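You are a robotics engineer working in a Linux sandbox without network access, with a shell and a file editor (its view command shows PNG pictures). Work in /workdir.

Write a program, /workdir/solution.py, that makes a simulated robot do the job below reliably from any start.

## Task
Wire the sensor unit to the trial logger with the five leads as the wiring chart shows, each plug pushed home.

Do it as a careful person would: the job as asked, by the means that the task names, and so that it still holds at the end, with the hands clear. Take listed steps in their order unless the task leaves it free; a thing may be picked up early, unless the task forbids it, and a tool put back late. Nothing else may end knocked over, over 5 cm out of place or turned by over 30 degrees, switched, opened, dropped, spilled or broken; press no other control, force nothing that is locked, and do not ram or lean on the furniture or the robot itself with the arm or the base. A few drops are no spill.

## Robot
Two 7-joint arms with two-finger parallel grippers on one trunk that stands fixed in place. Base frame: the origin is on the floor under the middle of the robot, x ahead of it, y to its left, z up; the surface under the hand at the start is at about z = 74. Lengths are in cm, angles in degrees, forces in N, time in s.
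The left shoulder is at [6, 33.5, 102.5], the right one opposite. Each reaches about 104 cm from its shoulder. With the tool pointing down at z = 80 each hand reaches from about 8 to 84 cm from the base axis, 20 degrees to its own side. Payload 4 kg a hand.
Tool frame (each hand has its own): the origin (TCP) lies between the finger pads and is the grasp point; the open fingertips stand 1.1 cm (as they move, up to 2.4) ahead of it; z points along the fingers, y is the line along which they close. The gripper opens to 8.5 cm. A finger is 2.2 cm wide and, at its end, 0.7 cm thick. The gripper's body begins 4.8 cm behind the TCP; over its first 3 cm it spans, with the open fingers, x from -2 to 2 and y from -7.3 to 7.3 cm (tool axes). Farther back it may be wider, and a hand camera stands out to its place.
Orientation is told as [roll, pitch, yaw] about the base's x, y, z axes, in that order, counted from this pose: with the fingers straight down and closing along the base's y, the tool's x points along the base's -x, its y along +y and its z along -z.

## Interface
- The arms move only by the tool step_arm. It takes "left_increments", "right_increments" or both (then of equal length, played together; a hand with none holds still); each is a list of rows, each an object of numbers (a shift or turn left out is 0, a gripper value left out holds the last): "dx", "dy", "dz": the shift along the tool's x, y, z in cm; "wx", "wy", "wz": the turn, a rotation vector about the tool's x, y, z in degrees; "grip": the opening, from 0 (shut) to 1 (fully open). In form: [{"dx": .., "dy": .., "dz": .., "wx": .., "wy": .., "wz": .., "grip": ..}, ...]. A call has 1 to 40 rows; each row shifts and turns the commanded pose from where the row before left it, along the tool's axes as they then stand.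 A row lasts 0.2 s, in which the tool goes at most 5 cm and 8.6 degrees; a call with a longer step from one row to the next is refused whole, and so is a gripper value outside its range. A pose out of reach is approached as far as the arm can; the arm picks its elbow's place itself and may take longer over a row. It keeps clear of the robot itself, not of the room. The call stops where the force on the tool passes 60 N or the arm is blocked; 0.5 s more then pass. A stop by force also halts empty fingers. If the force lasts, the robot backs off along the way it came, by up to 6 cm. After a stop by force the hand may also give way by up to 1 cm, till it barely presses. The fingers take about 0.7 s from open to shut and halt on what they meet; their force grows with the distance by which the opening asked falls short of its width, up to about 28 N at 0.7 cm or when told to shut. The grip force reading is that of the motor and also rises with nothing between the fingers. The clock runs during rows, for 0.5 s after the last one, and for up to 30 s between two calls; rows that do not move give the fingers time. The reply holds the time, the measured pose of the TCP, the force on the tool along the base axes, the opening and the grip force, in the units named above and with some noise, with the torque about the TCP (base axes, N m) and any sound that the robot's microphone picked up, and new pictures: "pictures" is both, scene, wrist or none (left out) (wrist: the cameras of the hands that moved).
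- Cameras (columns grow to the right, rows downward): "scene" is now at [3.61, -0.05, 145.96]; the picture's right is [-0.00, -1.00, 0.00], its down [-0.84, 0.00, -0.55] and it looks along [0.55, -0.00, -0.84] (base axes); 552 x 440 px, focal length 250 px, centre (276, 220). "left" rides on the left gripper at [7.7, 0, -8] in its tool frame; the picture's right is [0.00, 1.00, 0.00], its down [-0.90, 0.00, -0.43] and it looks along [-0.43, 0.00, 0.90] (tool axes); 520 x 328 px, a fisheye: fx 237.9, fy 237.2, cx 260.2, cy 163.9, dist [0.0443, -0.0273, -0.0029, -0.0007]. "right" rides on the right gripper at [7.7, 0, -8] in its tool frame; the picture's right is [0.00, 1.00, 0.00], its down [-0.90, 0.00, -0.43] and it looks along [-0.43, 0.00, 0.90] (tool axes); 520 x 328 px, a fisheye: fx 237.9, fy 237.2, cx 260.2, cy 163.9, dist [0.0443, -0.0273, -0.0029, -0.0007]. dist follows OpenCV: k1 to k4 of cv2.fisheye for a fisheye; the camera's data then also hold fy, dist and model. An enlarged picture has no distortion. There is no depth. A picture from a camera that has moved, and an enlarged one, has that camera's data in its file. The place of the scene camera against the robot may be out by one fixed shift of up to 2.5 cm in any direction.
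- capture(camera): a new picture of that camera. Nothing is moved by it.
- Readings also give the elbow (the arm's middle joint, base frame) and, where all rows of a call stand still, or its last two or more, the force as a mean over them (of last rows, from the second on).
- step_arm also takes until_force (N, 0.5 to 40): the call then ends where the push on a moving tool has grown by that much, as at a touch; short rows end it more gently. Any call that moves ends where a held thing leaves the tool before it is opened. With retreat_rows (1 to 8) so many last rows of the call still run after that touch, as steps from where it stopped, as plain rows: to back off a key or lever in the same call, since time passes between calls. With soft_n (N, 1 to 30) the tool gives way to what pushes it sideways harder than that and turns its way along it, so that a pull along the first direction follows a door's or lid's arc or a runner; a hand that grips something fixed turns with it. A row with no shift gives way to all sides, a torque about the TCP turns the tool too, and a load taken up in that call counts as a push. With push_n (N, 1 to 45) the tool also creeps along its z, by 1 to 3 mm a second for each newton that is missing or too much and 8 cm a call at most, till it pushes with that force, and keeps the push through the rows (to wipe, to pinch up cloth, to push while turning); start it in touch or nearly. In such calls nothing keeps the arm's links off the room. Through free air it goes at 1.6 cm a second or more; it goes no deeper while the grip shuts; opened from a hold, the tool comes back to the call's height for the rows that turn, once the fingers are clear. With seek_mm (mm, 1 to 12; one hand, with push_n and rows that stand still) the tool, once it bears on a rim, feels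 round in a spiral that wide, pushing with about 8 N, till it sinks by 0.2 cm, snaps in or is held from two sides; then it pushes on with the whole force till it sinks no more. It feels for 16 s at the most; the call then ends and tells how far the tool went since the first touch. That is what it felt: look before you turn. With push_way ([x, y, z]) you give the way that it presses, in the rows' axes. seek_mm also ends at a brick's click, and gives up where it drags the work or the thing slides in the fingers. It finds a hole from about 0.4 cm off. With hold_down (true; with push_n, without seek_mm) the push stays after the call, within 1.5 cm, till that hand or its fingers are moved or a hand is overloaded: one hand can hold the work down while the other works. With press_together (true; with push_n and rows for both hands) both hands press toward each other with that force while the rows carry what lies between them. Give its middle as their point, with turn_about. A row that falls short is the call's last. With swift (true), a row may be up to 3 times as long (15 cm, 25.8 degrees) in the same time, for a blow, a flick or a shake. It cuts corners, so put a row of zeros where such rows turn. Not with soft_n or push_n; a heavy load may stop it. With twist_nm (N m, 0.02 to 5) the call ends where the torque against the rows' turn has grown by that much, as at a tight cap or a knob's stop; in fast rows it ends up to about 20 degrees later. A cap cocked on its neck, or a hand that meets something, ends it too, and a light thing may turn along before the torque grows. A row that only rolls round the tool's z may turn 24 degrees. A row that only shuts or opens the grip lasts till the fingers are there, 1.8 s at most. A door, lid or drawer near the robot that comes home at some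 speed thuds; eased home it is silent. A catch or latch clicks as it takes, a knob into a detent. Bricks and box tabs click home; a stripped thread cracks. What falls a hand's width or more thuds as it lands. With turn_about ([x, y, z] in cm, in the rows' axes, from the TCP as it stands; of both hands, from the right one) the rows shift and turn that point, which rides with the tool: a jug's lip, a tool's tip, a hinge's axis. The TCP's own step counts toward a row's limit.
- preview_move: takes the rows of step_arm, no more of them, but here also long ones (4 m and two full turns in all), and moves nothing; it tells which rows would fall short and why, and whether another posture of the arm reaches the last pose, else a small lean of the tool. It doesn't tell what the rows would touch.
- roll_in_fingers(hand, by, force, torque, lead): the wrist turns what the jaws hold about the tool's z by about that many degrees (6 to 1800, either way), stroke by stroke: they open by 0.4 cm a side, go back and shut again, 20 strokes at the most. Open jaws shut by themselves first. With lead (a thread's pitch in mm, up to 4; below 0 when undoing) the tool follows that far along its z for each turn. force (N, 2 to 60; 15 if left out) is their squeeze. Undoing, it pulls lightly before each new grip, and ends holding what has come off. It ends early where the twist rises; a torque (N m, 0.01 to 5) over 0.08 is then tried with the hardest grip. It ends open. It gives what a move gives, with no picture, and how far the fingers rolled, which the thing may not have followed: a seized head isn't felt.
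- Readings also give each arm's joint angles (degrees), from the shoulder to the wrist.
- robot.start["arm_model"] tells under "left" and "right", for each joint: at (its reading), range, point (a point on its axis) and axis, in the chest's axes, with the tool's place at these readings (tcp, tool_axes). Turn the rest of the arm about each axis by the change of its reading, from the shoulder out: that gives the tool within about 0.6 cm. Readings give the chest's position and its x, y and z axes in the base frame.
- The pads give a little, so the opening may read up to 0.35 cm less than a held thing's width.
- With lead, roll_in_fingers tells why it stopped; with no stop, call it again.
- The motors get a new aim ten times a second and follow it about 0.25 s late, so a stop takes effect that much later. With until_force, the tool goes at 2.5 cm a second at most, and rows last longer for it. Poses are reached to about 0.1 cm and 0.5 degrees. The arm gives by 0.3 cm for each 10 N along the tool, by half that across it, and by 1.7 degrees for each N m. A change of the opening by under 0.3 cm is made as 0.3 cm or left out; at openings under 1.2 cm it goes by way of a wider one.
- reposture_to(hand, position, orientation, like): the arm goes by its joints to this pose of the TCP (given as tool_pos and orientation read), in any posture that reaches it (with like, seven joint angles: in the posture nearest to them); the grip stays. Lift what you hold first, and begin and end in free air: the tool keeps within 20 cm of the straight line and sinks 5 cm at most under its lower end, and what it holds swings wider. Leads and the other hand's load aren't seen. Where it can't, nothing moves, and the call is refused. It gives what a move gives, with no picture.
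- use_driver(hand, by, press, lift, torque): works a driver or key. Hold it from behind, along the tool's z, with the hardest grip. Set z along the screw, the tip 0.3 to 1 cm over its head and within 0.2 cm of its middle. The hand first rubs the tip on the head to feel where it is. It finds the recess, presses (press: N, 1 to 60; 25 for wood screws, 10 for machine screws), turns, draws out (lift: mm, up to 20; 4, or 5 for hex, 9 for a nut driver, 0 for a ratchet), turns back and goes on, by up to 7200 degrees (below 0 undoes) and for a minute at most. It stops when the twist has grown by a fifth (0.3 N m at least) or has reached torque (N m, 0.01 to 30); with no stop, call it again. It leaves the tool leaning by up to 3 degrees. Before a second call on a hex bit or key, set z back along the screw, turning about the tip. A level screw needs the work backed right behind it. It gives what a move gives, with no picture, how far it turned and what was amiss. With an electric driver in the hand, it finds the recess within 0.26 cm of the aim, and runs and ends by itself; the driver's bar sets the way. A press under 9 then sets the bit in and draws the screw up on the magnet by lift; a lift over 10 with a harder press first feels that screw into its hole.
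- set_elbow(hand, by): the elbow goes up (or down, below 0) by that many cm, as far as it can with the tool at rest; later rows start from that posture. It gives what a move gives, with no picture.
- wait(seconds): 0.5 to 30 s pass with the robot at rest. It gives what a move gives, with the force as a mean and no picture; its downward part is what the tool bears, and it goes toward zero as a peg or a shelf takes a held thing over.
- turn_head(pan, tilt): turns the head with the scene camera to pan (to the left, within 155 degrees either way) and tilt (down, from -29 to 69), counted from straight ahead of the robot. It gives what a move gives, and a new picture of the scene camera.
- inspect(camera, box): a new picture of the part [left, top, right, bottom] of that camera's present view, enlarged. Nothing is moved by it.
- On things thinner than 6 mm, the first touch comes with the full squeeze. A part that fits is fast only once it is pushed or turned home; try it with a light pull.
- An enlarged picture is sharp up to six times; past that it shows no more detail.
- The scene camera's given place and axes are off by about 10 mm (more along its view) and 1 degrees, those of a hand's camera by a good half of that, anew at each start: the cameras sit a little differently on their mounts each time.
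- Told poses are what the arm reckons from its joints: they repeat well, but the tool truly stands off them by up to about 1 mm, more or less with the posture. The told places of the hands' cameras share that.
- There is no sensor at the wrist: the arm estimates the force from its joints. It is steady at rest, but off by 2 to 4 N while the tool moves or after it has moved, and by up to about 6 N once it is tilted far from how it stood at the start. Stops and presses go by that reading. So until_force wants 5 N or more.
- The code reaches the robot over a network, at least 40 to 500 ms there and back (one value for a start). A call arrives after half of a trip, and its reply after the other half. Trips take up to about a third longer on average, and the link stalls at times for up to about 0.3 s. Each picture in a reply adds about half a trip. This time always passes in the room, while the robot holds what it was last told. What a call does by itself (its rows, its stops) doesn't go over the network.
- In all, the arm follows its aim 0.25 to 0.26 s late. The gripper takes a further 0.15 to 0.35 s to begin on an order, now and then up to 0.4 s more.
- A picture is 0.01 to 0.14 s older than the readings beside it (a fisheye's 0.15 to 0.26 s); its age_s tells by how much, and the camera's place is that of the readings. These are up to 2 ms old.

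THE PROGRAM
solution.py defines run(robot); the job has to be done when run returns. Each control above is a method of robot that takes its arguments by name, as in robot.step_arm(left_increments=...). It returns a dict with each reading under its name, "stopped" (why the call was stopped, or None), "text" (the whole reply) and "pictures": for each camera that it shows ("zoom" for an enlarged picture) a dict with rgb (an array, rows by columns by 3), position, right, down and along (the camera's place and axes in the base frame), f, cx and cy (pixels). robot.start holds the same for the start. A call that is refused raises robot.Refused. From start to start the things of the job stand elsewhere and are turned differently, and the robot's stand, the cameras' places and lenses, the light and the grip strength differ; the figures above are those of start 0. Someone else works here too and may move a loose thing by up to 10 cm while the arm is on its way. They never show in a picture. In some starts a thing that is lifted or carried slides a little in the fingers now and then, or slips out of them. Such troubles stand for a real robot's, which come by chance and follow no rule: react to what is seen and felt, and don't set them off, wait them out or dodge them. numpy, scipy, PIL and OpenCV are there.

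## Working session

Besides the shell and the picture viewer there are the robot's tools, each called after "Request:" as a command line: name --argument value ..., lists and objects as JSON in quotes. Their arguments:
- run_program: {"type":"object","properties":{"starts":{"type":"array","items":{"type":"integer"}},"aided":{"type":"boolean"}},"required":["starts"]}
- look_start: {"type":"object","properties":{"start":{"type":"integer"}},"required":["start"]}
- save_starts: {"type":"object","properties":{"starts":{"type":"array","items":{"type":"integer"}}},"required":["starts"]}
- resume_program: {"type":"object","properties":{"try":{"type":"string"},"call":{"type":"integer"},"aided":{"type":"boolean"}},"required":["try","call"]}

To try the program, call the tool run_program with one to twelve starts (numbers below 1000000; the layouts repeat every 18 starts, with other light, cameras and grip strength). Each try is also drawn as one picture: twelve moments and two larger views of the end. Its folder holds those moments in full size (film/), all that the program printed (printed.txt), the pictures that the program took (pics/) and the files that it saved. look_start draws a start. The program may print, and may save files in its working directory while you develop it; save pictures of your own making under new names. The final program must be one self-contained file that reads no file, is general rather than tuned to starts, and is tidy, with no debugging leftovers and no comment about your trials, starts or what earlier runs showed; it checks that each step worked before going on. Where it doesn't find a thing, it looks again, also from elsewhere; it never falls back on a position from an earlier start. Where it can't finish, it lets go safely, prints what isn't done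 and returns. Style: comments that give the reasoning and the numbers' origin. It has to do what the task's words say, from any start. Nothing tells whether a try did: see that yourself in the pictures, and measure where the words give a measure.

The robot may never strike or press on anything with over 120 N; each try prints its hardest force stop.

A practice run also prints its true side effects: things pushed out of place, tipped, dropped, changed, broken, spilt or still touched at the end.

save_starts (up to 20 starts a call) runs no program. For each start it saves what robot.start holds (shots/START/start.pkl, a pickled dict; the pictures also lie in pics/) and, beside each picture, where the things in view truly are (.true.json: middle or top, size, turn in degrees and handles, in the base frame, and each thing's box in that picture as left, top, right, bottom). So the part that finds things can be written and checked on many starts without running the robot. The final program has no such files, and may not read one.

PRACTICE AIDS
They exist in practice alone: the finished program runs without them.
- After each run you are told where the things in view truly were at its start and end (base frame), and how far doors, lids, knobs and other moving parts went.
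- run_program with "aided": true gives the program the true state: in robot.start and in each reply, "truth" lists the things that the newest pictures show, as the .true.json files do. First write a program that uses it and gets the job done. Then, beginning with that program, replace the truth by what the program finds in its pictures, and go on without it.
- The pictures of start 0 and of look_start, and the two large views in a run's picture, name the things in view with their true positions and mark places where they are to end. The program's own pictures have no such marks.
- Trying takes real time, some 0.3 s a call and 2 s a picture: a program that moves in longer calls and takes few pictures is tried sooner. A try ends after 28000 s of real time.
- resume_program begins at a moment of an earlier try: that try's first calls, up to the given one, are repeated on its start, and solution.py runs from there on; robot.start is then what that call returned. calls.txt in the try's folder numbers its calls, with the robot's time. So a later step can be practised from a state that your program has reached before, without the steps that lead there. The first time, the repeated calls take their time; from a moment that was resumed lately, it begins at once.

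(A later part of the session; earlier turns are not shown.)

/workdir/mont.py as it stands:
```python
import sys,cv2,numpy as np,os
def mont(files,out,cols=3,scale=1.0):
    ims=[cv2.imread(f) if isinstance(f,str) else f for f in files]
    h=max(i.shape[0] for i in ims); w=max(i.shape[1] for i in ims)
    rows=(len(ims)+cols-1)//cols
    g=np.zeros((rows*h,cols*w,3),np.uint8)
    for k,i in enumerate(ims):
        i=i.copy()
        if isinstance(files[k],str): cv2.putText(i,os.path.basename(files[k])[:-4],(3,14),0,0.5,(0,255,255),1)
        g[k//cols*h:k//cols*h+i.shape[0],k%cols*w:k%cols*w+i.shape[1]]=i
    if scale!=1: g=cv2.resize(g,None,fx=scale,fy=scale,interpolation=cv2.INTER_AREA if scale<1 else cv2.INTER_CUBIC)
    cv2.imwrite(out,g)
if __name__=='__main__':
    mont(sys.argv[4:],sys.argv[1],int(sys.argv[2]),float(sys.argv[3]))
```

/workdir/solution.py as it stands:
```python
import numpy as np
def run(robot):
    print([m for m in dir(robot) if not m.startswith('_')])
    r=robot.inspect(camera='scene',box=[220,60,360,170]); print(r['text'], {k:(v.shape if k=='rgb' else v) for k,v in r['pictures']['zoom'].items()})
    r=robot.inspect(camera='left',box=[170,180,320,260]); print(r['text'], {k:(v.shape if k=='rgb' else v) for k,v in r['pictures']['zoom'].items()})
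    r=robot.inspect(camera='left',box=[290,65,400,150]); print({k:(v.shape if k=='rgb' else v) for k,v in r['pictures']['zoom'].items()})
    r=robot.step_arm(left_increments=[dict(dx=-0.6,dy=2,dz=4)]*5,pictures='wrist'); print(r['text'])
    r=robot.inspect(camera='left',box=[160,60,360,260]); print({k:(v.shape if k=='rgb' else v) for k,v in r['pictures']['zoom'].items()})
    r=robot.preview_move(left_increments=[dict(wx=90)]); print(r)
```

View /workdir/v/m.png

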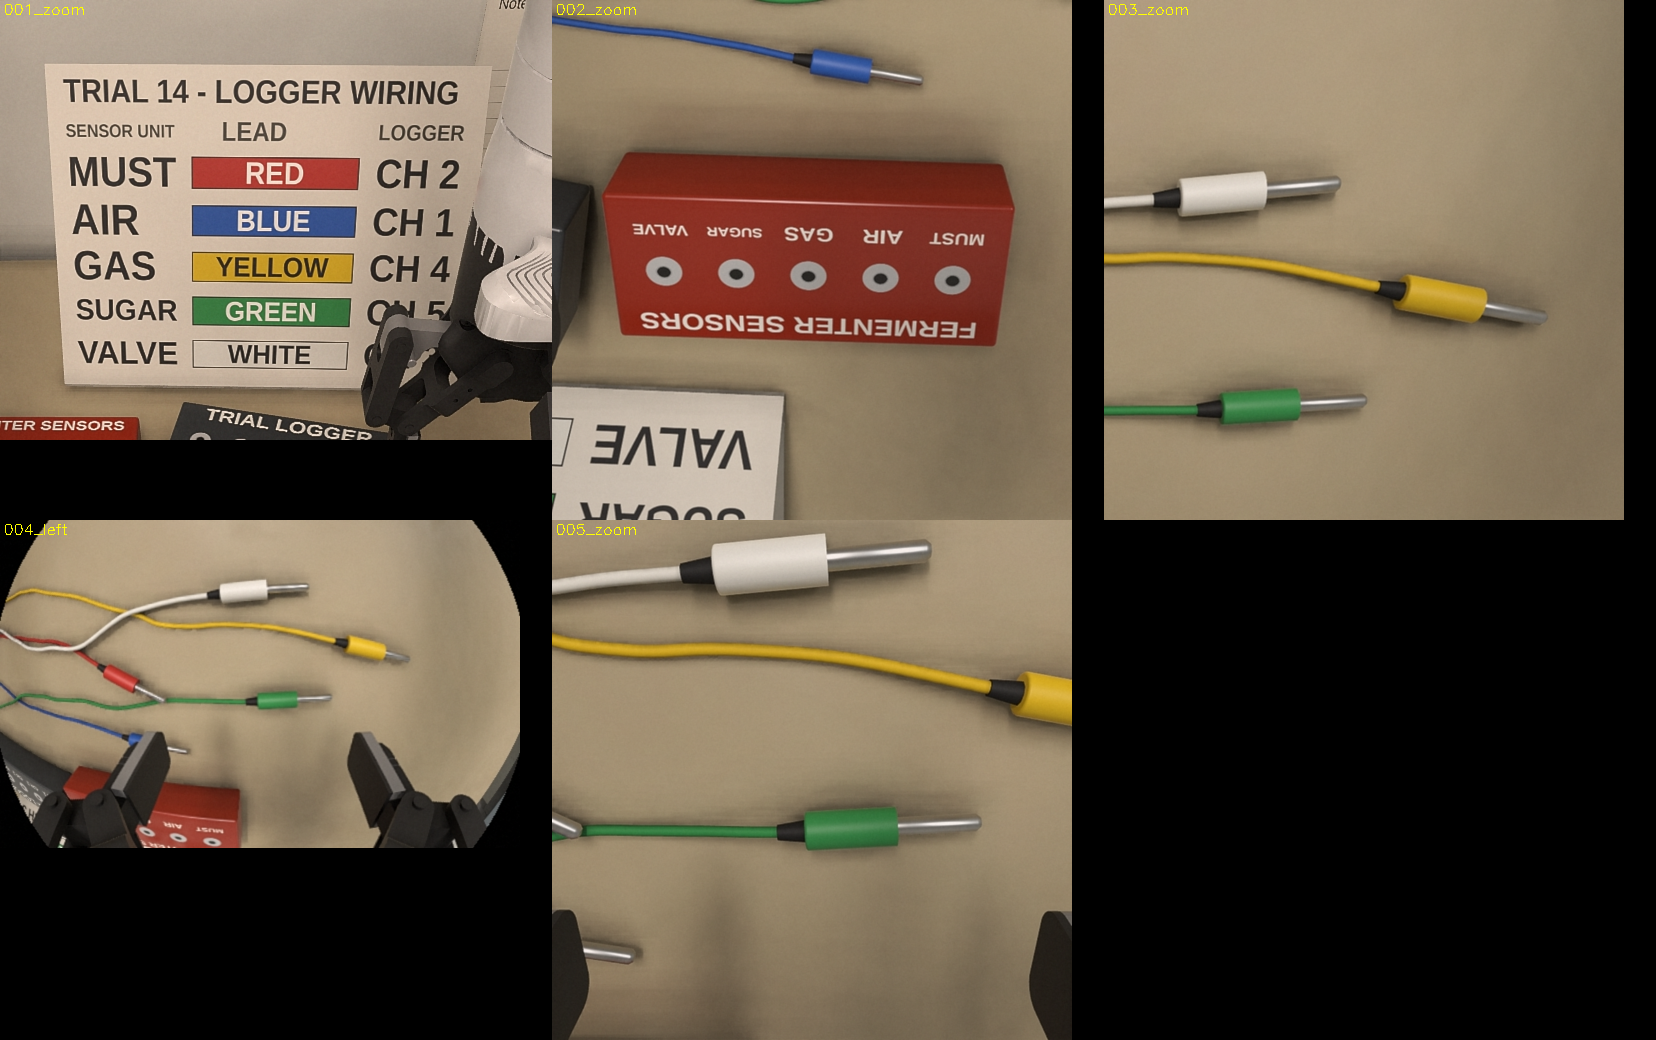

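View /workdir/runs/002_start0/film.png

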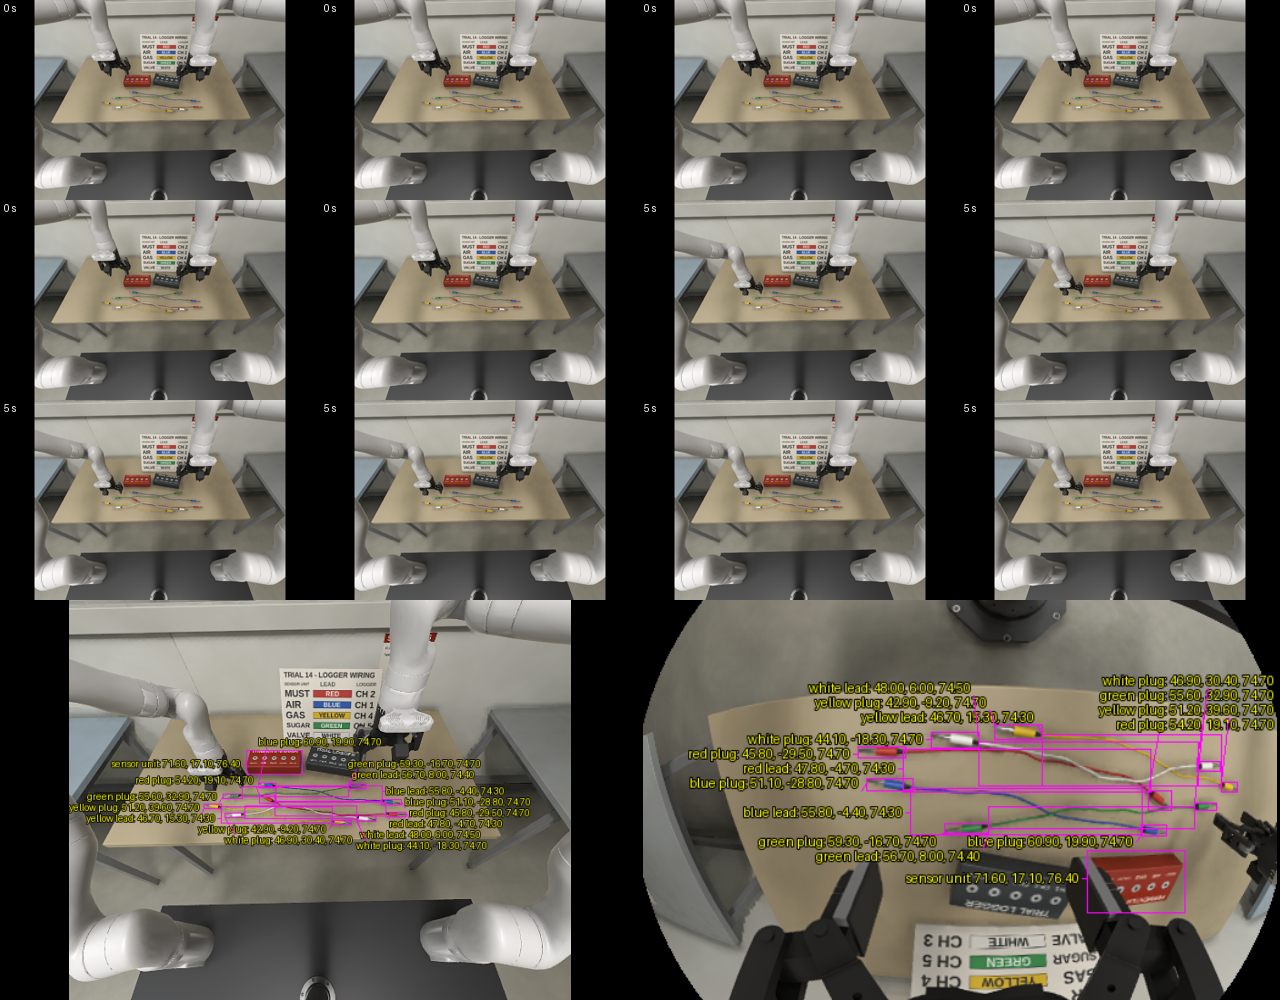

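```bash
cd /workdir; cat > kin.py <<'E'
import numpy as np, pickle
from scipy.spatial.transform import Rotation as Ro
def unit(v): v=np.asarray(v,float); return v/np.linalg.norm(v)
def rot(axis,deg):
    x,y,z=axis; c=np.cos(np.radians(deg)); s=np.sin(np.radians(deg)); C=1-c
    return np.array([[c+x*x*C,x*y*C-z*s,x*z*C+y*s],[y*x*C+z*s,c+y*y*C,y*z*C-x*s],[z*x*C-y*s,z*y*C+x*s,c+z*z*C]])
class Arm:
    def __init__(s,start,hand):
        m=start['arm_model'][hand]; c=np.array(start['chest position'])
        s.at=np.array(m['at']); s.rng=np.array(m['range']); s.pt=np.array(m['point'])+c; s.ax=np.array([unit(a) for a in m['axis']])
        s.tcp=np.array(m['tcp'])+c; s.R=np.array(m['tool_axes']).T
    def fk(s,q):
        R=np.eye(3); t=np.zeros(3); P=[];A=[]
        for i in range(7):
            p=R@s.pt[i]+t; a=R@s.ax[i]; P.append(p); A.append(a)
            r=rot(a,q[i]-s.at[i]); R=r@R; t=r@(t-p)+p
        return R@s.tcp+t,R@s.R,np.array(P),np.array(A)
    def ik(s,p,R,q0,n=60,margin=3):
        q=np.array(q0,float)
        for k in range(n):
            pp,RR,P,A=s.fk(q)
            e=np.r_[(p-pp)/30,Ro.from_matrix(R@RR.T).as_rotvec()]
            if np.abs(e).max()<1e-3: return q
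            J=np.vstack([np.cross(A,pp-P).T/30,A.T])
            free=np.ones(7)
            for _ in range(2):
                Jf=J*free
                d=np.degrees(Jf.T@np.linalg.solve(Jf@Jf.T+0.002*np.eye(6),e))
                hit=((q>=s.rng[:,1]-margin-1e-6)&(d>0))|((q<=s.rng[:,0]+margin+1e-6)&(d<0))
                if not hit.any(): break
                free[hit]=0
            d*=min(1,25/np.abs(d).max())
            q=np.clip(q+d,s.rng[:,0]+margin,s.rng[:,1]-margin)
        return None
E
cat > feas.py <<'E'
from kin import *
st=pickle.load(open('shots/0/start.pkl','rb'))
L=Arm(st,'left')
print(np.round(np.linalg.norm(np.diff(np.vstack([L.pt,L.tcp]),axis=0),axis=1),2))
Z=np.array([0,0,1.])
def pick(az,th,opt):
    a=np.array([np.cos(np.radians(az)),np.sin(np.radians(az)),0]); t=np.radians(th)
    z=-Z*np.cos(t)+a*np.sin(t); x=(Z*np.sin(t)+a*np.cos(t))*(1 if opt=='A' else -1)
    return np.c_[x,np.cross(z,x),z]
def ins(az,th,opt):
    h=np.array([np.cos(np.radians(az)),np.sin(np.radians(az)),0]); t=np.radians(th)
    z=h*np.cos(t)-Z*np.sin(t); x=(Z*np.cos(t)+h*np.sin(t))*(-1 if opt=='A' else 1)
    return np.c_[x,np.cross(z,x),z]
rng=np.random.default_rng(0)
def best(p,R):
    out=[]
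    for k in range(10):
        q0=L.at+rng.normal(size=7)*[20,15,25,15,60,20,0]; q0[6]=rng.uniform(-170,170)
        q=L.ik(np.array(p,float),R,np.clip(q0,L.rng[:,0]+3,L.rng[:,1]-3))
        if q is not None:
            P=L.fk(q)[2]
            if P[3,2]>95 and q[5]>0: out.append((np.min(np.minimum(q-L.rng[:,0],L.rng[:,1]-q)),q,P[3]))
    if not out: return '   --'
    m,q,e=max(out,key=lambda o:o[0]); return '%3d %s e%s'%(m,np.round(q).astype(int),np.round(e).astype(int))
for opt,th in [('A',45),('B',25)]:
    print(opt,th)
    for x in (25,42,60):
        for y in (10,28,45):
            print(' pick',x,y,best([x,y,77],pick(90,th,opt)))
    for x in (25,42,60):
        for y in (-5,-20,-38):
            print(' pick opp',x,y,best([x,y,77],pick(-90,th,opt)))
    for x in (54,72):
        for y in (-20,0,18,35):
            print(' ins',x,y,[best([x,y,82],ins(az,th,opt)) for az in (0,-30)])
E
python3 feas.py
```

```text
[12.85 21.04 21.05 20.85 10.6  16.74 14.21]
A 45
 pick 25 10  25 [  83   57   26   99   -1   68 -150] e[ 11  -2 125]
 pick 25 28  17 [ 15  72 -60 127  61  89 142] e[ 45  24 116]
 pick 25 45    --
 pick 42 10  41 [  72   67   42   79   -6   75 -128] e[ 18  -4 118]
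 pick 42 28  18 [  40   52    5  106   37   57 -156] e[ 32  12 128]
 pick 42 45   4 [   8   50  -10  120   70   55 -171] e[ 38  29 129]
 pick 60 10  22 [  47   80   31   35    6   95 -124] e[ 35   3 110]
 pick 60 28  44 [ 55  81  70  72 -28  69 -92] e[ 31  -1 108]
 pick 60 45  59 [  29   63   34   85   20   47 -115] e[ 39  15 121]
 pick opp 25 -5   3 [  0  73 -59 142 161  42 -90] e[ 46  34 115]
 pick opp 25 -20   8 [  27   62  -46  121  166   29 -117] e[ 39  17 123]
 pick opp 25 -38  36 [  49   64  -36   88  138   11 -100] e[ 31   5 121]
 pick opp 42 -5   7 [  -6   62  -45  116 -117    5 -168] e[ 43  38 123]
 pick opp 42 -20  45 [  8  72 -57  99  99  12 -30] e[ 46  28 116]
 pick opp 42 -38  56 [ 39  70 -33  68  -4  12  51] e[ 37   9 117]
 pick opp 60 -5  62 [  3  64 -25  80 -41  34 111] e[ 44  31 121]
 pick opp 60 -20  59 [ 26  67  -8  64 -55  39 103] e[ 41  17 119]
 pick opp 60 -38  10 [ 41  88 -10  13 -30  53  64] e[ 38   6 104]
 ins 54 -20 [' 66 [76 59 24 75 37 34 85] e[ 15  -2 124]', ' 52 [ 41  53 -23  92 109  33  64] e[ 32  11 128]']
 ins 54 0 [' 34 [ 25  53 -40 111 108  62  44] e[ 36  20 128]', ' 23 [ 11  49 -38 122 141  41  47] e[ 37  28 130]']
 ins 54 18 [' 12 [-14  67 -69 133 127  83  52] e[ 43  43 119]', ' 10 [-31  58 -58 134 151  43  69] e[ 36  52 125]']
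 ins 54 35 ['  4 [-46  63 -64 140 143  63  64] e[ 31  61 122]', ' 14 [ -44   44  -27  131 -132   25    8] e[ 26  53 133]']
 ins 72 -20 [' 39 [ 58  72  26  42  17  41 114] e[ 28  -1 115]', ' 59 [ 32  65 -23  62  75  24 113] e[ 39  13 121]']
 ins 72 0 [' 62 [ 17  61 -38  83 103  49  72] e[ 41  23 123]', ' 54 [  6  57 -33  90 120  18  81] e[ 41  30 126]']
 ins 72 18 [' 43 [ -4  54 -36 102 121  39  61] e[ 40  36 128]', ' 43 [   1   48   -6  101 -125   18  -32] e[ 37  33 131]']
 ins 72 35 [' 38 [-43  79 -78 106 128  59 100] e[ 35  62 111]', ' 47 [ -40   58  -42   97  -14    3 -112] e[ 33  56 125]']
B 25
 pick 25 10  32 [ 25  62 -61 113  57  77 -28] e[ 40  18 123]
 pick 25 28   5 [  2  59 -64 140  69  70 -34] e[ 42  33 125]
 pick 25 45    --
 pick 42 10  52 [ 32  52 -21  93  37  64  17] e[ 34  16 129]
 pick 42 28  31 [-12  64 -65 114  73  83  -1] e[ 43  42 121]
 pick 42 45  22 [-31  51 -48 122  78  62  18] e[ 34  50 129]
 pick 60 10  42 [36 64  6 57 16 74 51] e[ 37  11 121]
 pick 60 28  63 [29 56 20 80  9 54 68] e[ 37  16 126]
 pick 60 45  59 [-10  54 -20  86  52  56  53] e[ 39  40 127]
 pick opp 25 -5  12 [  51   37   -2  132 -124   17  -20] e[ 22  13 136]
 pick opp 25 -20  38 [ 33  58 -51 106  85  28 135] e[ 36  14 125]
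 pick opp 25 -38  49 [  86   61   31   70  -56   40 -125] e[  9  -4 122]
 pick opp 42 -5  37 [  18   47  -26  108   -9   14 -114] e[ 36  24 131]
 pick opp 42 -20  57 [  48   52    0   87  -37   27 -106] e[ 29   9 129]
 pick opp 42 -38  43 [  71   73   43   45  -65   58 -122] e[ 20  -5 115]
 pick opp 60 -5  68 [ 29  57   8  73 -42  47 -86] e[ 37  16 125]
 pick opp 60 -20  46 [  43   68   20   49  -47   57 -104] e[ 35   7 118]
 pick opp 60 -38    --
 ins 54 -20 [' 44 [100  82  65  81   3  22 -89] e[  0  -8 108]', ' 29 [  37   65  -34  103  145   65 -142] e[ 37  11 121]']
 ins 54 0 [' 20 [  28   69  -46  116  128   96 -151] e[ 41  15 118]', '  7 [   8   67  -41  131  167   81 -142] e[ 44  28 119]']
 ins 54 18 ['  4 [   5   72  -43  141  147  106 -156] e[ 46  31 116]', '   --']
 ins 54 35 ['   --', '  4 [  -1   67   45  137 -121  107  170] e[ 45  35 119]']
 ins 72 -20 [' 50 [  47   75  -19   54  104   57 -118] e[ 34   4 113]', ' 23 [  18   79  -54   77  151   48 -110] e[ 46  21 111]']
 ins 72 0 [' 29 [  29   63  -20   93  129   59 -146] e[ 39  16 122]', '  7 [  38   59   20  104 -167   49  157] e[ 35  11 124]']
 ins 72 18 [' 17 [   7   59  -20  113  153   62 -158] e[ 42  29 124]', ' 13 [-41  95 -78 110 161  41 -75] e[ 37  61 100]']
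 ins 72 35 ['  3 [  14   58   25  119 -171   61  157] e[ 41  25 125]', ' 17 [-60  87 -70 104 158  14 -71] e[ 26  70 105]']
```

```bash
cd /workdir; cat > lib0.py <<'E'
import numpy as np, time
from scipy.spatial.transform import Rotation as Ro
exec(open('/workdir/kin.py').read()) if False else None
E
cat > exp_base.py <<'E'
Z=np.array([0,0,1.]); R0=np.diag([-1.,1,-1])
def pickR(az,th):
    a=np.array([np.cos(np.radians(az)),np.sin(np.radians(az)),0]); t=np.radians(th)
    z=-Z*np.cos(t)+a*np.sin(t); x=(Z*np.sin(t)+a*np.cos(t))
    return np.c_[x,np.cross(z,x),z]
def insR(az,th):
    h=np.array([np.cos(np.radians(az)),np.sin(np.radians(az)),0]); t=np.radians(th)
    z=h*np.cos(t)-Z*np.sin(t); x=-(Z*np.cos(t)+h*np.sin(t))
    return np.c_[x,np.cross(z,x),z]
def rpy(R): return [float(v) for v in Ro.from_matrix(R@R0.T).as_euler('xyz',degrees=True)]
class Bot:
    def __init__(s,robot):
        s.r=robot; s.last=dict(robot.start)
        s.arm={h:Arm(robot.start,h) for h in ('left','right')} if 'arm_model' in robot.start else None
    def call(s,name,quiet=False,**k):
        r=getattr(s.r,name)(**k)
        s.last.update(r)
        if not quiet and name not in('inspect','capture'):
            h=k.get('hand') or ('left' if 'left_increments' in k else 'right')
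            extra=[l for l in r['text'].split('\n') if not l.startswith(('left_','right_','chest','head','clock'))]
            print(name,r.get('clock'),h,r.get(h+'_tool_pos'),r.get(h+'_orientation'),'F',r.get(h+'_contact_force'),'w',r.get(h+'_width'),r.get(h+'_finger_force'),'q',r.get(h+'_joint angles'),r['stopped'],extra)
        return r
    def pose(s,h):
        return np.array(s.last[h+'_tool_pos']),Ro.from_euler('xyz',s.last[h+'_orientation'],degrees=True).as_matrix()@R0
    def q(s,h): return np.array(s.last[h+'_joint angles'])
    def rows(s,p0,R0_,p,R,v=3.0,w=7.0):
        rv=Ro.from_matrix(R0_.T@R).as_rotvec(); n=int(max(1,np.ceil(np.linalg.norm(p-p0)/v),np.ceil(np.degrees(np.linalg.norm(rv))/w)))
        out=[]; Rk=R0_; dR=Ro.from_rotvec(rv/n).as_matrix()
        for k in range(n):
            d=Rk.T@(p-p0)/n; out.append(dict(zip(('dx','dy','dz','wx','wy','wz'),map(float,np.r_[d,np.degrees(rv/n)])))); Rk=Rk@dR
        return out
    def move(s,h,p,R=None,v=3.0,w=7.0,grip=None,**k):
        p0,Rn=s.pose(h); R=Rn if R is None else R
        rows=s.rows(p0,Rn,np.array(p,float),R,v,w)
        if grip is not None: rows[0]['grip']=grip
        for i in range(0,len(rows),40):
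            r=s.call('step_arm',**{h+'_increments':rows[i:i+40]},**k)
        return r
    def grip(s,h,g,**k): return s.call('step_arm',**{h+'_increments':[dict(grip=g)]},**k)
    def repost(s,h,p,R,like):
        q=s.arm[h].ik(np.array(p,float),R,like); print('ik',None if q is None else q.round())
        return s.call('reposture_to',hand=h,position=[float(v) for v in p],orientation=rpy(R),like=[float(v) for v in q])
    def zoom(s,cam,box): return s.call('inspect',camera=cam,box=[int(b) for b in box])['pictures']['zoom']
def hang(th):
    t=np.radians(th); return np.array([np.cos(t),0,np.sin(t)]),np.array([np.sin(t),0,-np.cos(t)])
E
cat > e1.py <<'E'
def run(robot):
    b=Bot(robot); th=48; h='left'
    t=time.time()
    c=np.array([55.6,32.9,74.7]); az=93; a=np.array([np.cos(np.radians(az)),np.sin(np.radians(az)),0])
    R=pickR(az,th)
    g=c-a*1.8   # point on barrel
    corner=np.array([-1.1,0,2.35]); at,up=hang(th)
    seat=corner+up*0.55
    p=g-R@seat
    b.repost(h,p+Z*12,R,[40,60,30,85,10,60,-120])
    b.grip(h,0.0,pictures='both')
    b.grip(h,0.4,pictures='wrist')
    b.move(h,p+Z*1.5,R,pictures='both')
    b.move(h,p,R,v=0.5,until_force=6,pictures='wrist')
    b.grip(h,0.0,pictures='wrist')
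    r=b.move(h,p+Z*14,R,pictures='both')
    b.zoom(h,[190,100,330,290])
    print([x for x in r['truth'] if x['name']=='green plug'])
    R2=insR(-2,th); sock=np.array([71.6,13.2,78.8])
    tip=seat+at*5.4
    p2=sock+Z*8-R2@tip
    p0,R1=b.pose(h)
    print(robot.preview_move(left_increments=b.rows(p0,R1,p2,R2))['text'])
    r=b.repost(h,p2,R2,[20,60,0,85,-60,-30,-120])
    b.call('capture',camera='scene'); b.call('capture',camera='left'); b.call('capture',camera='right')
    r=b.move(h,p2-Z*7,R2,pictures='both')
    print([x for x in r['truth'] if x['name']=='green plug'])
    b.zoom(h,[190,100,330,290])
    b.zoom('scene',[170,110,310,220])
    print(time.time()-t)
E
cat kin.py exp_base.py e1.py | sed 's/^import numpy as np, pickle/import numpy as np, time/' > solution.py
```

```text
(no output)
```

Request:
run_program --starts '[0]' --aided true

```text
start 0: the program crashed; ended at 28 s after 10 calls; force stops 0; side effects: lg green lead a is still touched; picture: runs/003_start0/film.png
truly, at the start (base frame, cm): red lead middle [47.8, -4.7, 74.3]; red plug middle [54.2, 19.1, 74.7], turned 151.0 degrees; red plug middle [45.8, -29.5, 74.7], turned -3.0 degrees; blue lead middle [55.8, -4.4, 74.3]; blue plug middle [60.9, 19.9, 74.7], turned 169.0 degrees; blue plug middle [51.1, -28.8, 74.7], turned -11.0 degrees; yellow lead middle [46.7, 15.3, 74.3]; yellow plug middle [51.2, 39.6, 74.7], turned 169.0 degrees; yellow plug middle [42.9, -9.2, 74.7], turned -8.0 degrees; green lead middle [56.7, 8.0, 74.4]; green plug middle [55.6, 32.9, 74.7], turned -177.0 degrees; green plug middle [59.3, -16.7, 74.7], turned 8.0 degrees; white lead middle [48.0, 6.0, 74.5]; white plug middle [46.9, 30.4, 74.7], turned -175.0 degrees; white plug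 middle [44.1, -18.3, 74.7], turned -10.0 degrees; sensor unit middle [71.6, 17.1, 76.4], turned -92.0 degrees
truly, at the end (base frame, cm): red lead middle [47.8, -4.7, 74.3]; red plug middle [54.2, 19.1, 74.7], turned 151.0 degrees; red plug middle [45.8, -29.5, 74.7], turned -3.0 degrees; blue lead middle [55.8, -4.4, 74.3]; blue plug middle [60.9, 19.9, 74.7], turned 169.0 degrees; blue plug middle [51.1, -28.8, 74.7], turned -11.0 degrees; yellow lead middle [46.7, 15.3, 74.3]; yellow plug middle [51.2, 39.7, 74.7], turned 169.0 degrees; yellow plug middle [42.9, -9.2, 74.7], turned -8.0 degrees; green lead middle [57.1, 10.4, 79.6]; green plug middle [55.6, 33.0, 88.7], turned -177.0 degrees; green plug middle [58.8, -13.3, 74.7], turned 3.0 degrees; white lead middle [48.0, 6.0, 74.5]; white plug middle [46.9, 30.4, 74.7], turned -175.0 degrees; white plug middle [44.1, -18.3, 74.7], turned -10.0 degrees; sensor unit middle [71.6, 17.1, 76.4], turned -92.0 degrees
.78, 30.09, 88.55] [0.2, 48.1, -87.1] F [3.5, -2.1, -1.3] w 0.0 20.1 q [46.0, 54.9, 36.8, 79.1, 15.7, 72.2, -117.9] None ["left joints allow a turn about the tool's z of: [330.0, -110.0]"]
step_arm 18.6 left [55.78, 30.09, 88.55] [0.2, 48.1, -87.1] F [3.5, -2.1, -1.3] w 3.4 0.1 q [46.0, 54.9, 36.8, 79.1, 15.7, 72.2, -117.9] None ["left joints allow a turn about the tool's z of: [330.0, -110.0]"]
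step_arm 20.4 left [55.75, 30.13, 78.08] [0.0, 48.1, -86.6] F [3.3, 0.2, 0.7] w 3.4 0.0 q [44.4, 65.1, 33.8, 79.1, 13.3, 64.5, -123.7] None ["left joints allow a turn about the tool's z of: [330.0, -100.0]"]
step_arm 22.4 left [55.72, 30.05, 76.5] [-0.1, 48.0, -87.1] F [4.2, -0.3, 0.4] w 3.4 0.1 q [44.4, 66.6, 33.5, 79.3, 13.0, 62.9, -124.3] None ["left joints allow a turn about the tool's z of: [330.0, -100.0]"]
step_arm 24.0 left [55.72, 30.05, 76.53] [0.0, 48.0, -87.1] F [4.2, -0.4, 0.5] w 1.36 27.2 q [44.4, 66.5, 33.5, 79.4, 13.0, 62.9, -124.3] None ["left joints allow a turn about the tool's z of: [330.0, -100.0]"]
step_arm 26.0 left [55.71, 30.11, 90.57] [-0.1, 47.9, -87.1] F [2.8, -1.4, 0.5] w 1.36 27.9 q [46.0, 53.0, 37.0, 78.4, 16.2, 74.2, -116.7] None ["left joints allow a turn about the tool's z of: [320.0, -110.0]"]
[{'name': 'green plug', 'centre': [55.6, 32.9, 88.7], 'size': [1.4, 1.4, 7.2], 'yaw': -177.0, 'tilt': 90, 'foot_top_z': [87.9, 89.6]}, {'name': 'green plug', 'centre': [58.8, -13.3, 74.7], 'size': [1.4, 1.4, 7.2], 'yaw': 3.0, 'tilt': 90, 'foot_top_z': [73.9, 75.5]}]
every row is in reach
ik [  20.   35.   -6.   98. -113.  -19.  -81.]
Traceback (most recent call last):
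  File "solution.py", line 103, in run
    r=b.repost(h,p2,R2,[20,60,0,85,-60,-30,-120])
  File "solution.py", line 76, in repost
    return s.call('reposture_to',hand=h,position=[float(v) for v in p],orientation=rpy(R),like=[float(v) for v in q])
           ~~~~~~^^^^^^^^^^^^^^^^^^^^^^^^^^^^^^^^^^^^^^^^^^^^^^^^^^^^^^^^^^^^^^^^^^^^^^^^^^^^^^^^^^^^^^^^^^^^^^^^^^^^
  File "solution.py", line 50, in call
    r=getattr(s.r,name)(**k)
Refused: it found no way there; nothing moved
```

```bash
cd /workdir; d=$(ls -d runs/* | tail -1); cat $d/printed.txt; ls $d/pics/*.png
```

```text
ik [  45.   55.   35.   79.   17.   73. -119.]
reposture_to 14.5 left [55.77, 30.1, 88.58] [0.2, 48.1, -87.0] F [2.4, -2.2, -0.8] w 8.53 0.0 q [46.0, 54.8, 36.8, 79.1, 15.8, 72.2, -117.9] None []
step_arm 16.6 left [55.78, 30.09, 88.55] [0.2, 48.1, -87.1] F [3.5, -2.1, -1.3] w 0.0 20.1 q [46.0, 54.9, 36.8, 79.1, 15.7, 72.2, -117.9] None ["left joints allow a turn about the tool's z of: [330.0, -110.0]"]
step_arm 18.6 left [55.78, 30.09, 88.55] [0.2, 48.1, -87.1] F [3.5, -2.1, -1.3] w 3.4 0.1 q [46.0, 54.9, 36.8, 79.1, 15.7, 72.2, -117.9] None ["left joints allow a turn about the tool's z of: [330.0, -110.0]"]
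step_arm 20.4 left [55.75, 30.13, 78.08] [0.0, 48.1, -86.6] F [3.3, 0.2, 0.7] w 3.4 0.0 q [44.4, 65.1, 33.8, 79.1, 13.3, 64.5, -123.7] None ["left joints allow a turn about the tool's z of: [330.0, -100.0]"]
step_arm 22.4 left [55.72, 30.05, 76.5] [-0.1, 48.0, -87.1] F [4.2, -0.3, 0.4] w 3.4 0.1 q [44.4, 66.6, 33.5, 79.3, 13.0, 62.9, -124.3] None ["left joints allow a turn about the tool's z of: [330.0, -100.0]"]
step_arm 24.0 left [55.72, 30.05, 76.53] [0.0, 48.0, -87.1] F [4.2, -0.4, 0.5] w 1.36 27.2 q [44.4, 66.5, 33.5, 79.4, 13.0, 62.9, -124.3] None ["left joints allow a turn about the tool's z of: [330.0, -100.0]"]
step_arm 26.0 left [55.71, 30.11, 90.57] [-0.1, 47.9, -87.1] F [2.8, -1.4, 0.5] w 1.36 27.9 q [46.0, 53.0, 37.0, 78.4, 16.2, 74.2, -116.7] None ["left joints allow a turn about the tool's z of: [320.0, -110.0]"]
[{'name': 'green plug', 'centre': [55.6, 32.9, 88.7], 'size': [1.4, 1.4, 7.2], 'yaw': -177.0, 'tilt': 90, 'foot_top_z': [87.9, 89.6]}, {'name': 'green plug', 'centre': [58.8, -13.3, 74.7], 'size': [1.4, 1.4, 7.2], 'yaw': 3.0, 'tilt': 90, 'foot_top_z': [73.9, 75.5]}]
every row is in reach
ik [  20.   35.   -6.   98. -113.  -19.  -81.]
Traceback (most recent call last):
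  File "solution.py", line 103, in run
    r=b.repost(h,p2,R2,[20,60,0,85,-60,-30,-120])
  File "solution.py", line 76, in repost
    return s.call('reposture_to',hand=h,position=[float(v) for v in p],orientation=rpy(R),like=[float(v) for v in q])
           ~~~~~~^^^^^^^^^^^^^^^^^^^^^^^^^^^^^^^^^^^^^^^^^^^^^^^^^^^^^^^^^^^^^^^^^^^^^^^^^^^^^^^^^^^^^^^^^^^^^^^^^^^^
  File "solution.py", line 50, in call
    r=getattr(s.r,name)(**k)
Refused: it found no way there; nothing moved
runs/003_start0/pics/000_left.png
runs/003_start0/pics/000_right.png
runs/003_start0/pics/000_scene.png
runs/003_start0/pics/003_left.png
runs/003_start0/pics/003_scene.png
runs/003_start0/pics/004_left.png
runs/003_start0/pics/005_left.png
runs/003_start0/pics/005_scene.png
runs/003_start0/pics/006_left.png
runs/003_start0/pics/007_left.png
runs/003_start0/pics/008_left.png
runs/003_start0/pics/008_scene.png
runs/003_start0/pics/009_zoom.png
```

```bash
cd /workdir; d=runs/003_start0/pics; python3 mont.py v/m.png 3 1 $d/003_left.png $d/005_left.png $d/006_left.png $d/005_scene.png $d/008_scene.png $d/009_zoom.png; cat runs/003_start0/calls.txt
```

```text
1 14.5 s reposture_to
2 16.6 s step_arm
3 18.6 s step_arm
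4 20.4 s step_arm
5 22.4 s step_arm
6 24.0 s step_arm
7 26.0 s step_arm
8 26.7 s inspect
9 27.2 s preview_move
```

View /workdir/v/m.png

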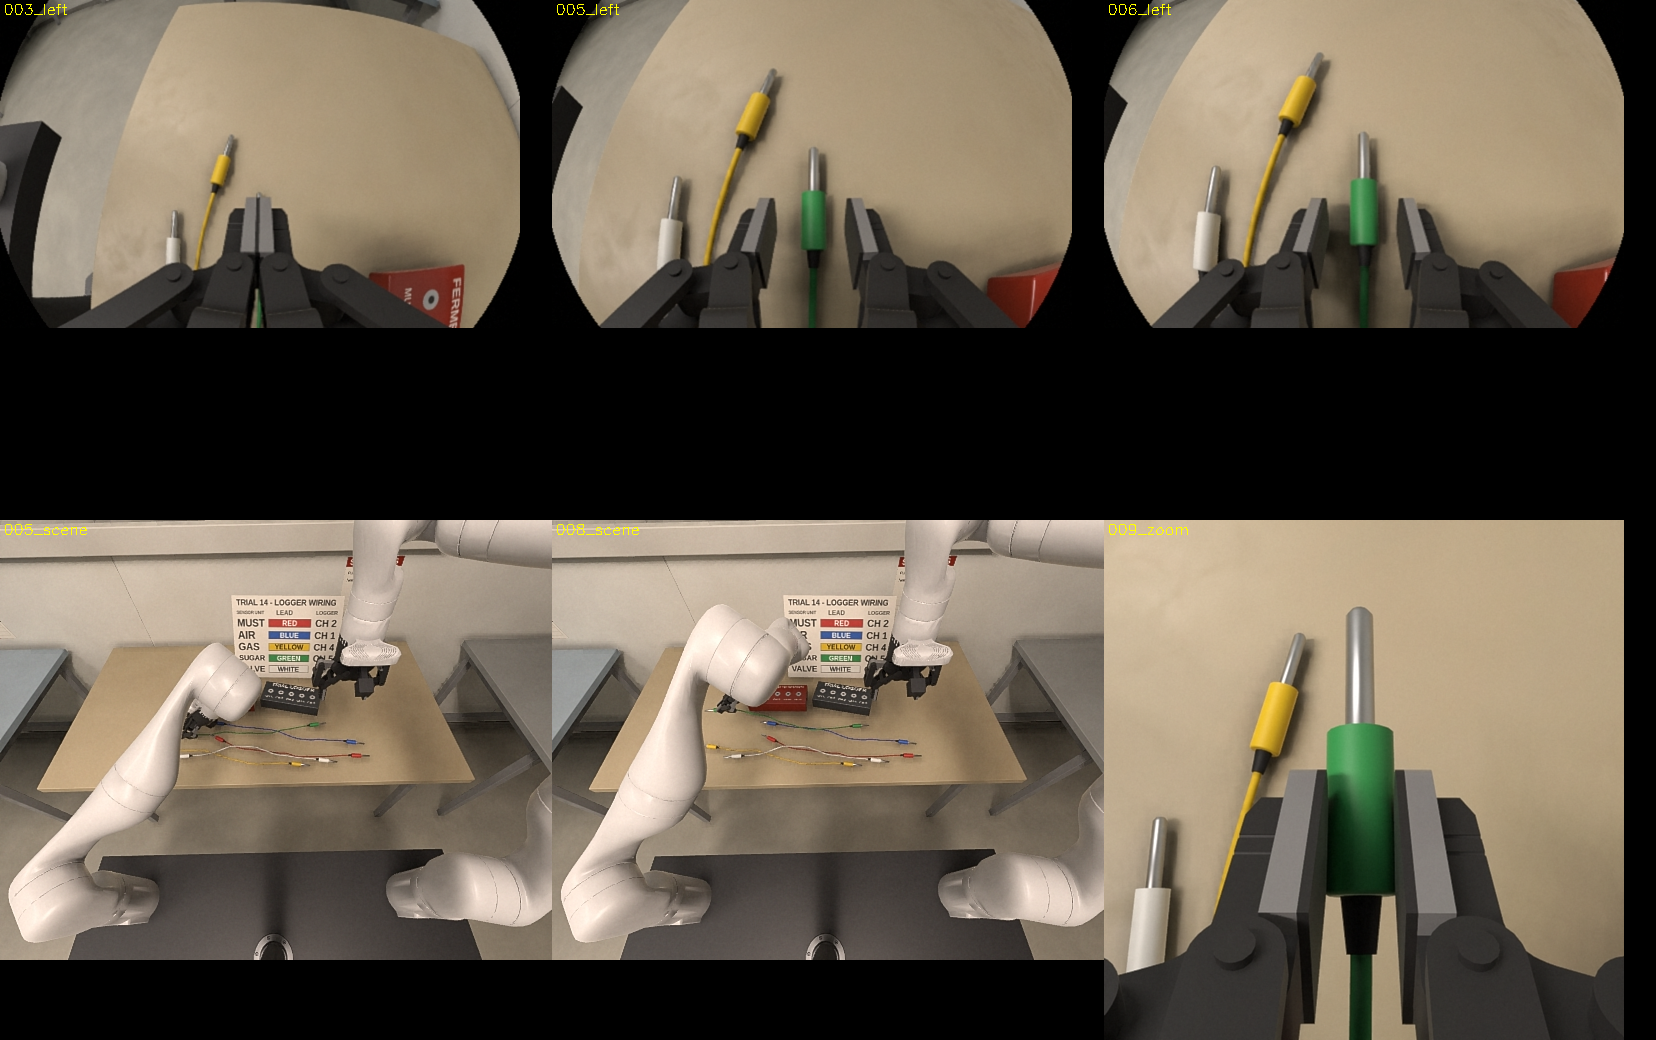

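```bash
cd /workdir; cat > e1.py <<'E'
def run(robot):
    b=Bot(robot); th=48; h='left'
    print(robot.start.keys())
    t=time.time()
    b.call('wait',seconds=0.5)
    corner=np.array([-1.1,0,2.35]); at,up=hang(th)
    seat=corner+up*0.55
    R2=insR(-2,th); sock=np.array([71.6,13.2,78.8])
    tip=seat+at*5.4
    p2=sock+Z*8-R2@tip
    r=b.move(h,p2,R2,pictures='both')
    b.call('capture',camera='right')
    b.zoom(h,[160,60,360,260])
    r=b.move(h,p2-Z*7,R2,pictures='both')
    print([x for x in r['truth'] if x['name']=='green plug'])
    b.zoom(h,[190,70,330,250])
    b.zoom('scene',[170,110,310,220])
    b.zoom('right',[340,130,480,270])
    print(time.time()-t)
E
cat kin.py exp_base.py e1.py | sed 's/^import numpy as np, pickle/import numpy as np, time/' > solution.py
```

```text
(no output)
```

Request:
resume_program --try "003_start0" --call 7 --aided true

```text
start 0: the program ran to its end; ended at 37 s after 8 calls; force stops 0; side effects: lg green lead a is still touched; picture: runs/004_start0/film.png
truly, at the start (base frame, cm): red lead middle [47.8, -4.7, 74.3]; red plug middle [54.2, 19.1, 74.7], turned 151.0 degrees; red plug middle [45.8, -29.5, 74.7], turned -3.0 degrees; blue lead middle [55.8, -4.4, 74.3]; blue plug middle [60.9, 19.9, 74.7], turned 169.0 degrees; blue plug middle [51.1, -28.8, 74.7], turned -11.0 degrees; yellow lead middle [46.7, 15.3, 74.3]; yellow plug middle [51.2, 39.6, 74.7], turned 169.0 degrees; yellow plug middle [42.9, -9.2, 74.7], turned -8.0 degrees; green lead middle [56.7, 8.0, 74.4]; green plug middle [55.6, 32.9, 74.7], turned -177.0 degrees; green plug middle [59.3, -16.7, 74.7], turned 8.0 degrees; white lead middle [48.0, 6.0, 74.5]; white plug middle [46.9, 30.4, 74.7], turned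 -175.0 degrees; white plug middle [44.1, -18.3, 74.7], turned -10.0 degrees; sensor unit middle [71.6, 17.1, 76.4], turned -92.0 degrees
truly, at the end (base frame, cm): red lead middle [47.8, -4.7, 74.3]; red plug middle [54.2, 19.1, 74.7], turned 151.0 degrees; red plug middle [45.8, -29.5, 74.7], turned -3.0 degrees; blue lead middle [55.8, -4.4, 74.3]; blue plug middle [60.9, 19.9, 74.7], turned 169.0 degrees; blue plug middle [51.1, -28.8, 74.7], turned -11.0 degrees; yellow lead middle [46.7, 15.3, 74.3]; yellow plug middle [51.2, 39.7, 74.7], turned 169.0 degrees; yellow plug middle [42.9, -9.2, 74.7], turned -8.0 degrees; green lead middle [70.4, 1.7, 83.3]; green plug middle [71.6, 13.2, 83.5], turned -13.0 degrees; green plug middle [57.7, -13.6, 74.7], turned -34.0 degrees; white lead middle [48.0, 6.0, 74.5]; white plug middle [46.9, 30.4, 74.7], turned -175.0 degrees; white plug middle [44.1, -18.3, 74.7], turned -10.0 degrees; sensor unit middle [71.6, 17.1, 76.4], turned -92.0 degrees
dict_keys(['stopped', 'text', 'clock', 'left_tool_pos', 'left_orientation', 'left_contact_force', 'left_torque', 'left_width', 'left_finger_force', 'left_joint angles', 'left_elbow', 'right_tool_pos', 'right_orientation', 'right_contact_force', 'right_torque', 'right_width', 'right_finger_force', 'right_joint angles', 'right_elbow', "left joints allow a turn about the tool's z of", 'chest position', 'chest axes', 'head pan, tilt', 'truth', 'pictures', 'arm_model'])
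wait 27.7 right [42.89, -16.81, 107.31] [0.0, -0.1, -0.1] F [-0.8, -2.3, -0.4] w 8.53 0.1 q [-10.2, 18.0, -46.4, 85.9, 13.1, 81.6, 143.2] None []
step_arm 32.2 left [69.78, 13.36, 93.22] [-0.1, -41.9, -2.0] F [1.6, -0.5, 1.3] w 1.36 27.6 q [50.0, 39.1, 41.9, 98.8, -50.5, 13.2, -156.6] None ["left joints allow a turn about the tool's z of: [360.0, -30.0]"]
step_arm 35.1 left [69.82, 13.2, 86.26] [-0.1, -42.0, -2.0] F [2.0, 0.2, 3.0] w 1.36 27.9 q [37.8, 42.5, 21.8, 101.4, -54.6, -1.9, -149.4] None ["left joints allow a turn about the tool's z of: [360.0, -60.0]"]
[{'name': 'green plug', 'centre': [71.6, 13.2, 83.4], 'size': [1.4, 1.4, 7.2], 'yaw': -13.0, 'tilt': 1, 'foot_top_z': [79.8, 87.1]}, {'name': 'green plug', 'centre': [57.7, -13.6, 74.7], 'size': [1.4, 1.4, 7.2], 'yaw': -34.0, 'tilt': 90, 'foot_top_z': [73.9, 75.5]}]
29.28593373298645
```

```bash
cd /workdir; d=$(ls -d runs/* | tail -1); cat $d/printed.txt; ls $d/pics/*.png; python3 mont.py v/m.png 3 1 $(ls $d/pics/*.png | tail -9)
```

```text
dict_keys(['stopped', 'text', 'clock', 'left_tool_pos', 'left_orientation', 'left_contact_force', 'left_torque', 'left_width', 'left_finger_force', 'left_joint angles', 'left_elbow', 'right_tool_pos', 'right_orientation', 'right_contact_force', 'right_torque', 'right_width', 'right_finger_force', 'right_joint angles', 'right_elbow', "left joints allow a turn about the tool's z of", 'chest position', 'chest axes', 'head pan, tilt', 'truth', 'pictures', 'arm_model'])
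wait 27.7 right [42.89, -16.81, 107.31] [0.0, -0.1, -0.1] F [-0.8, -2.3, -0.4] w 8.53 0.1 q [-10.2, 18.0, -46.4, 85.9, 13.1, 81.6, 143.2] None []
step_arm 32.2 left [69.78, 13.36, 93.22] [-0.1, -41.9, -2.0] F [1.6, -0.5, 1.3] w 1.36 27.6 q [50.0, 39.1, 41.9, 98.8, -50.5, 13.2, -156.6] None ["left joints allow a turn about the tool's z of: [360.0, -30.0]"]
step_arm 35.1 left [69.82, 13.2, 86.26] [-0.1, -42.0, -2.0] F [2.0, 0.2, 3.0] w 1.36 27.9 q [37.8, 42.5, 21.8, 101.4, -54.6, -1.9, -149.4] None ["left joints allow a turn about the tool's z of: [360.0, -60.0]"]
[{'name': 'green plug', 'centre': [71.6, 13.2, 83.4], 'size': [1.4, 1.4, 7.2], 'yaw': -13.0, 'tilt': 1, 'foot_top_z': [79.8, 87.1]}, {'name': 'green plug', 'centre': [57.7, -13.6, 74.7], 'size': [1.4, 1.4, 7.2], 'yaw': -34.0, 'tilt': 90, 'foot_top_z': [73.9, 75.5]}]
29.28593373298645
runs/004_start0/pics/010_left.png
runs/004_start0/pics/010_scene.png
runs/004_start0/pics/012_left.png
runs/004_start0/pics/012_scene.png
runs/004_start0/pics/013_right.png
runs/004_start0/pics/014_zoom.png
runs/004_start0/pics/015_left.png
runs/004_start0/pics/015_scene.png
runs/004_start0/pics/016_zoom.png
runs/004_start0/pics/017_zoom.png
runs/004_start0/pics/018_zoom.png
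```

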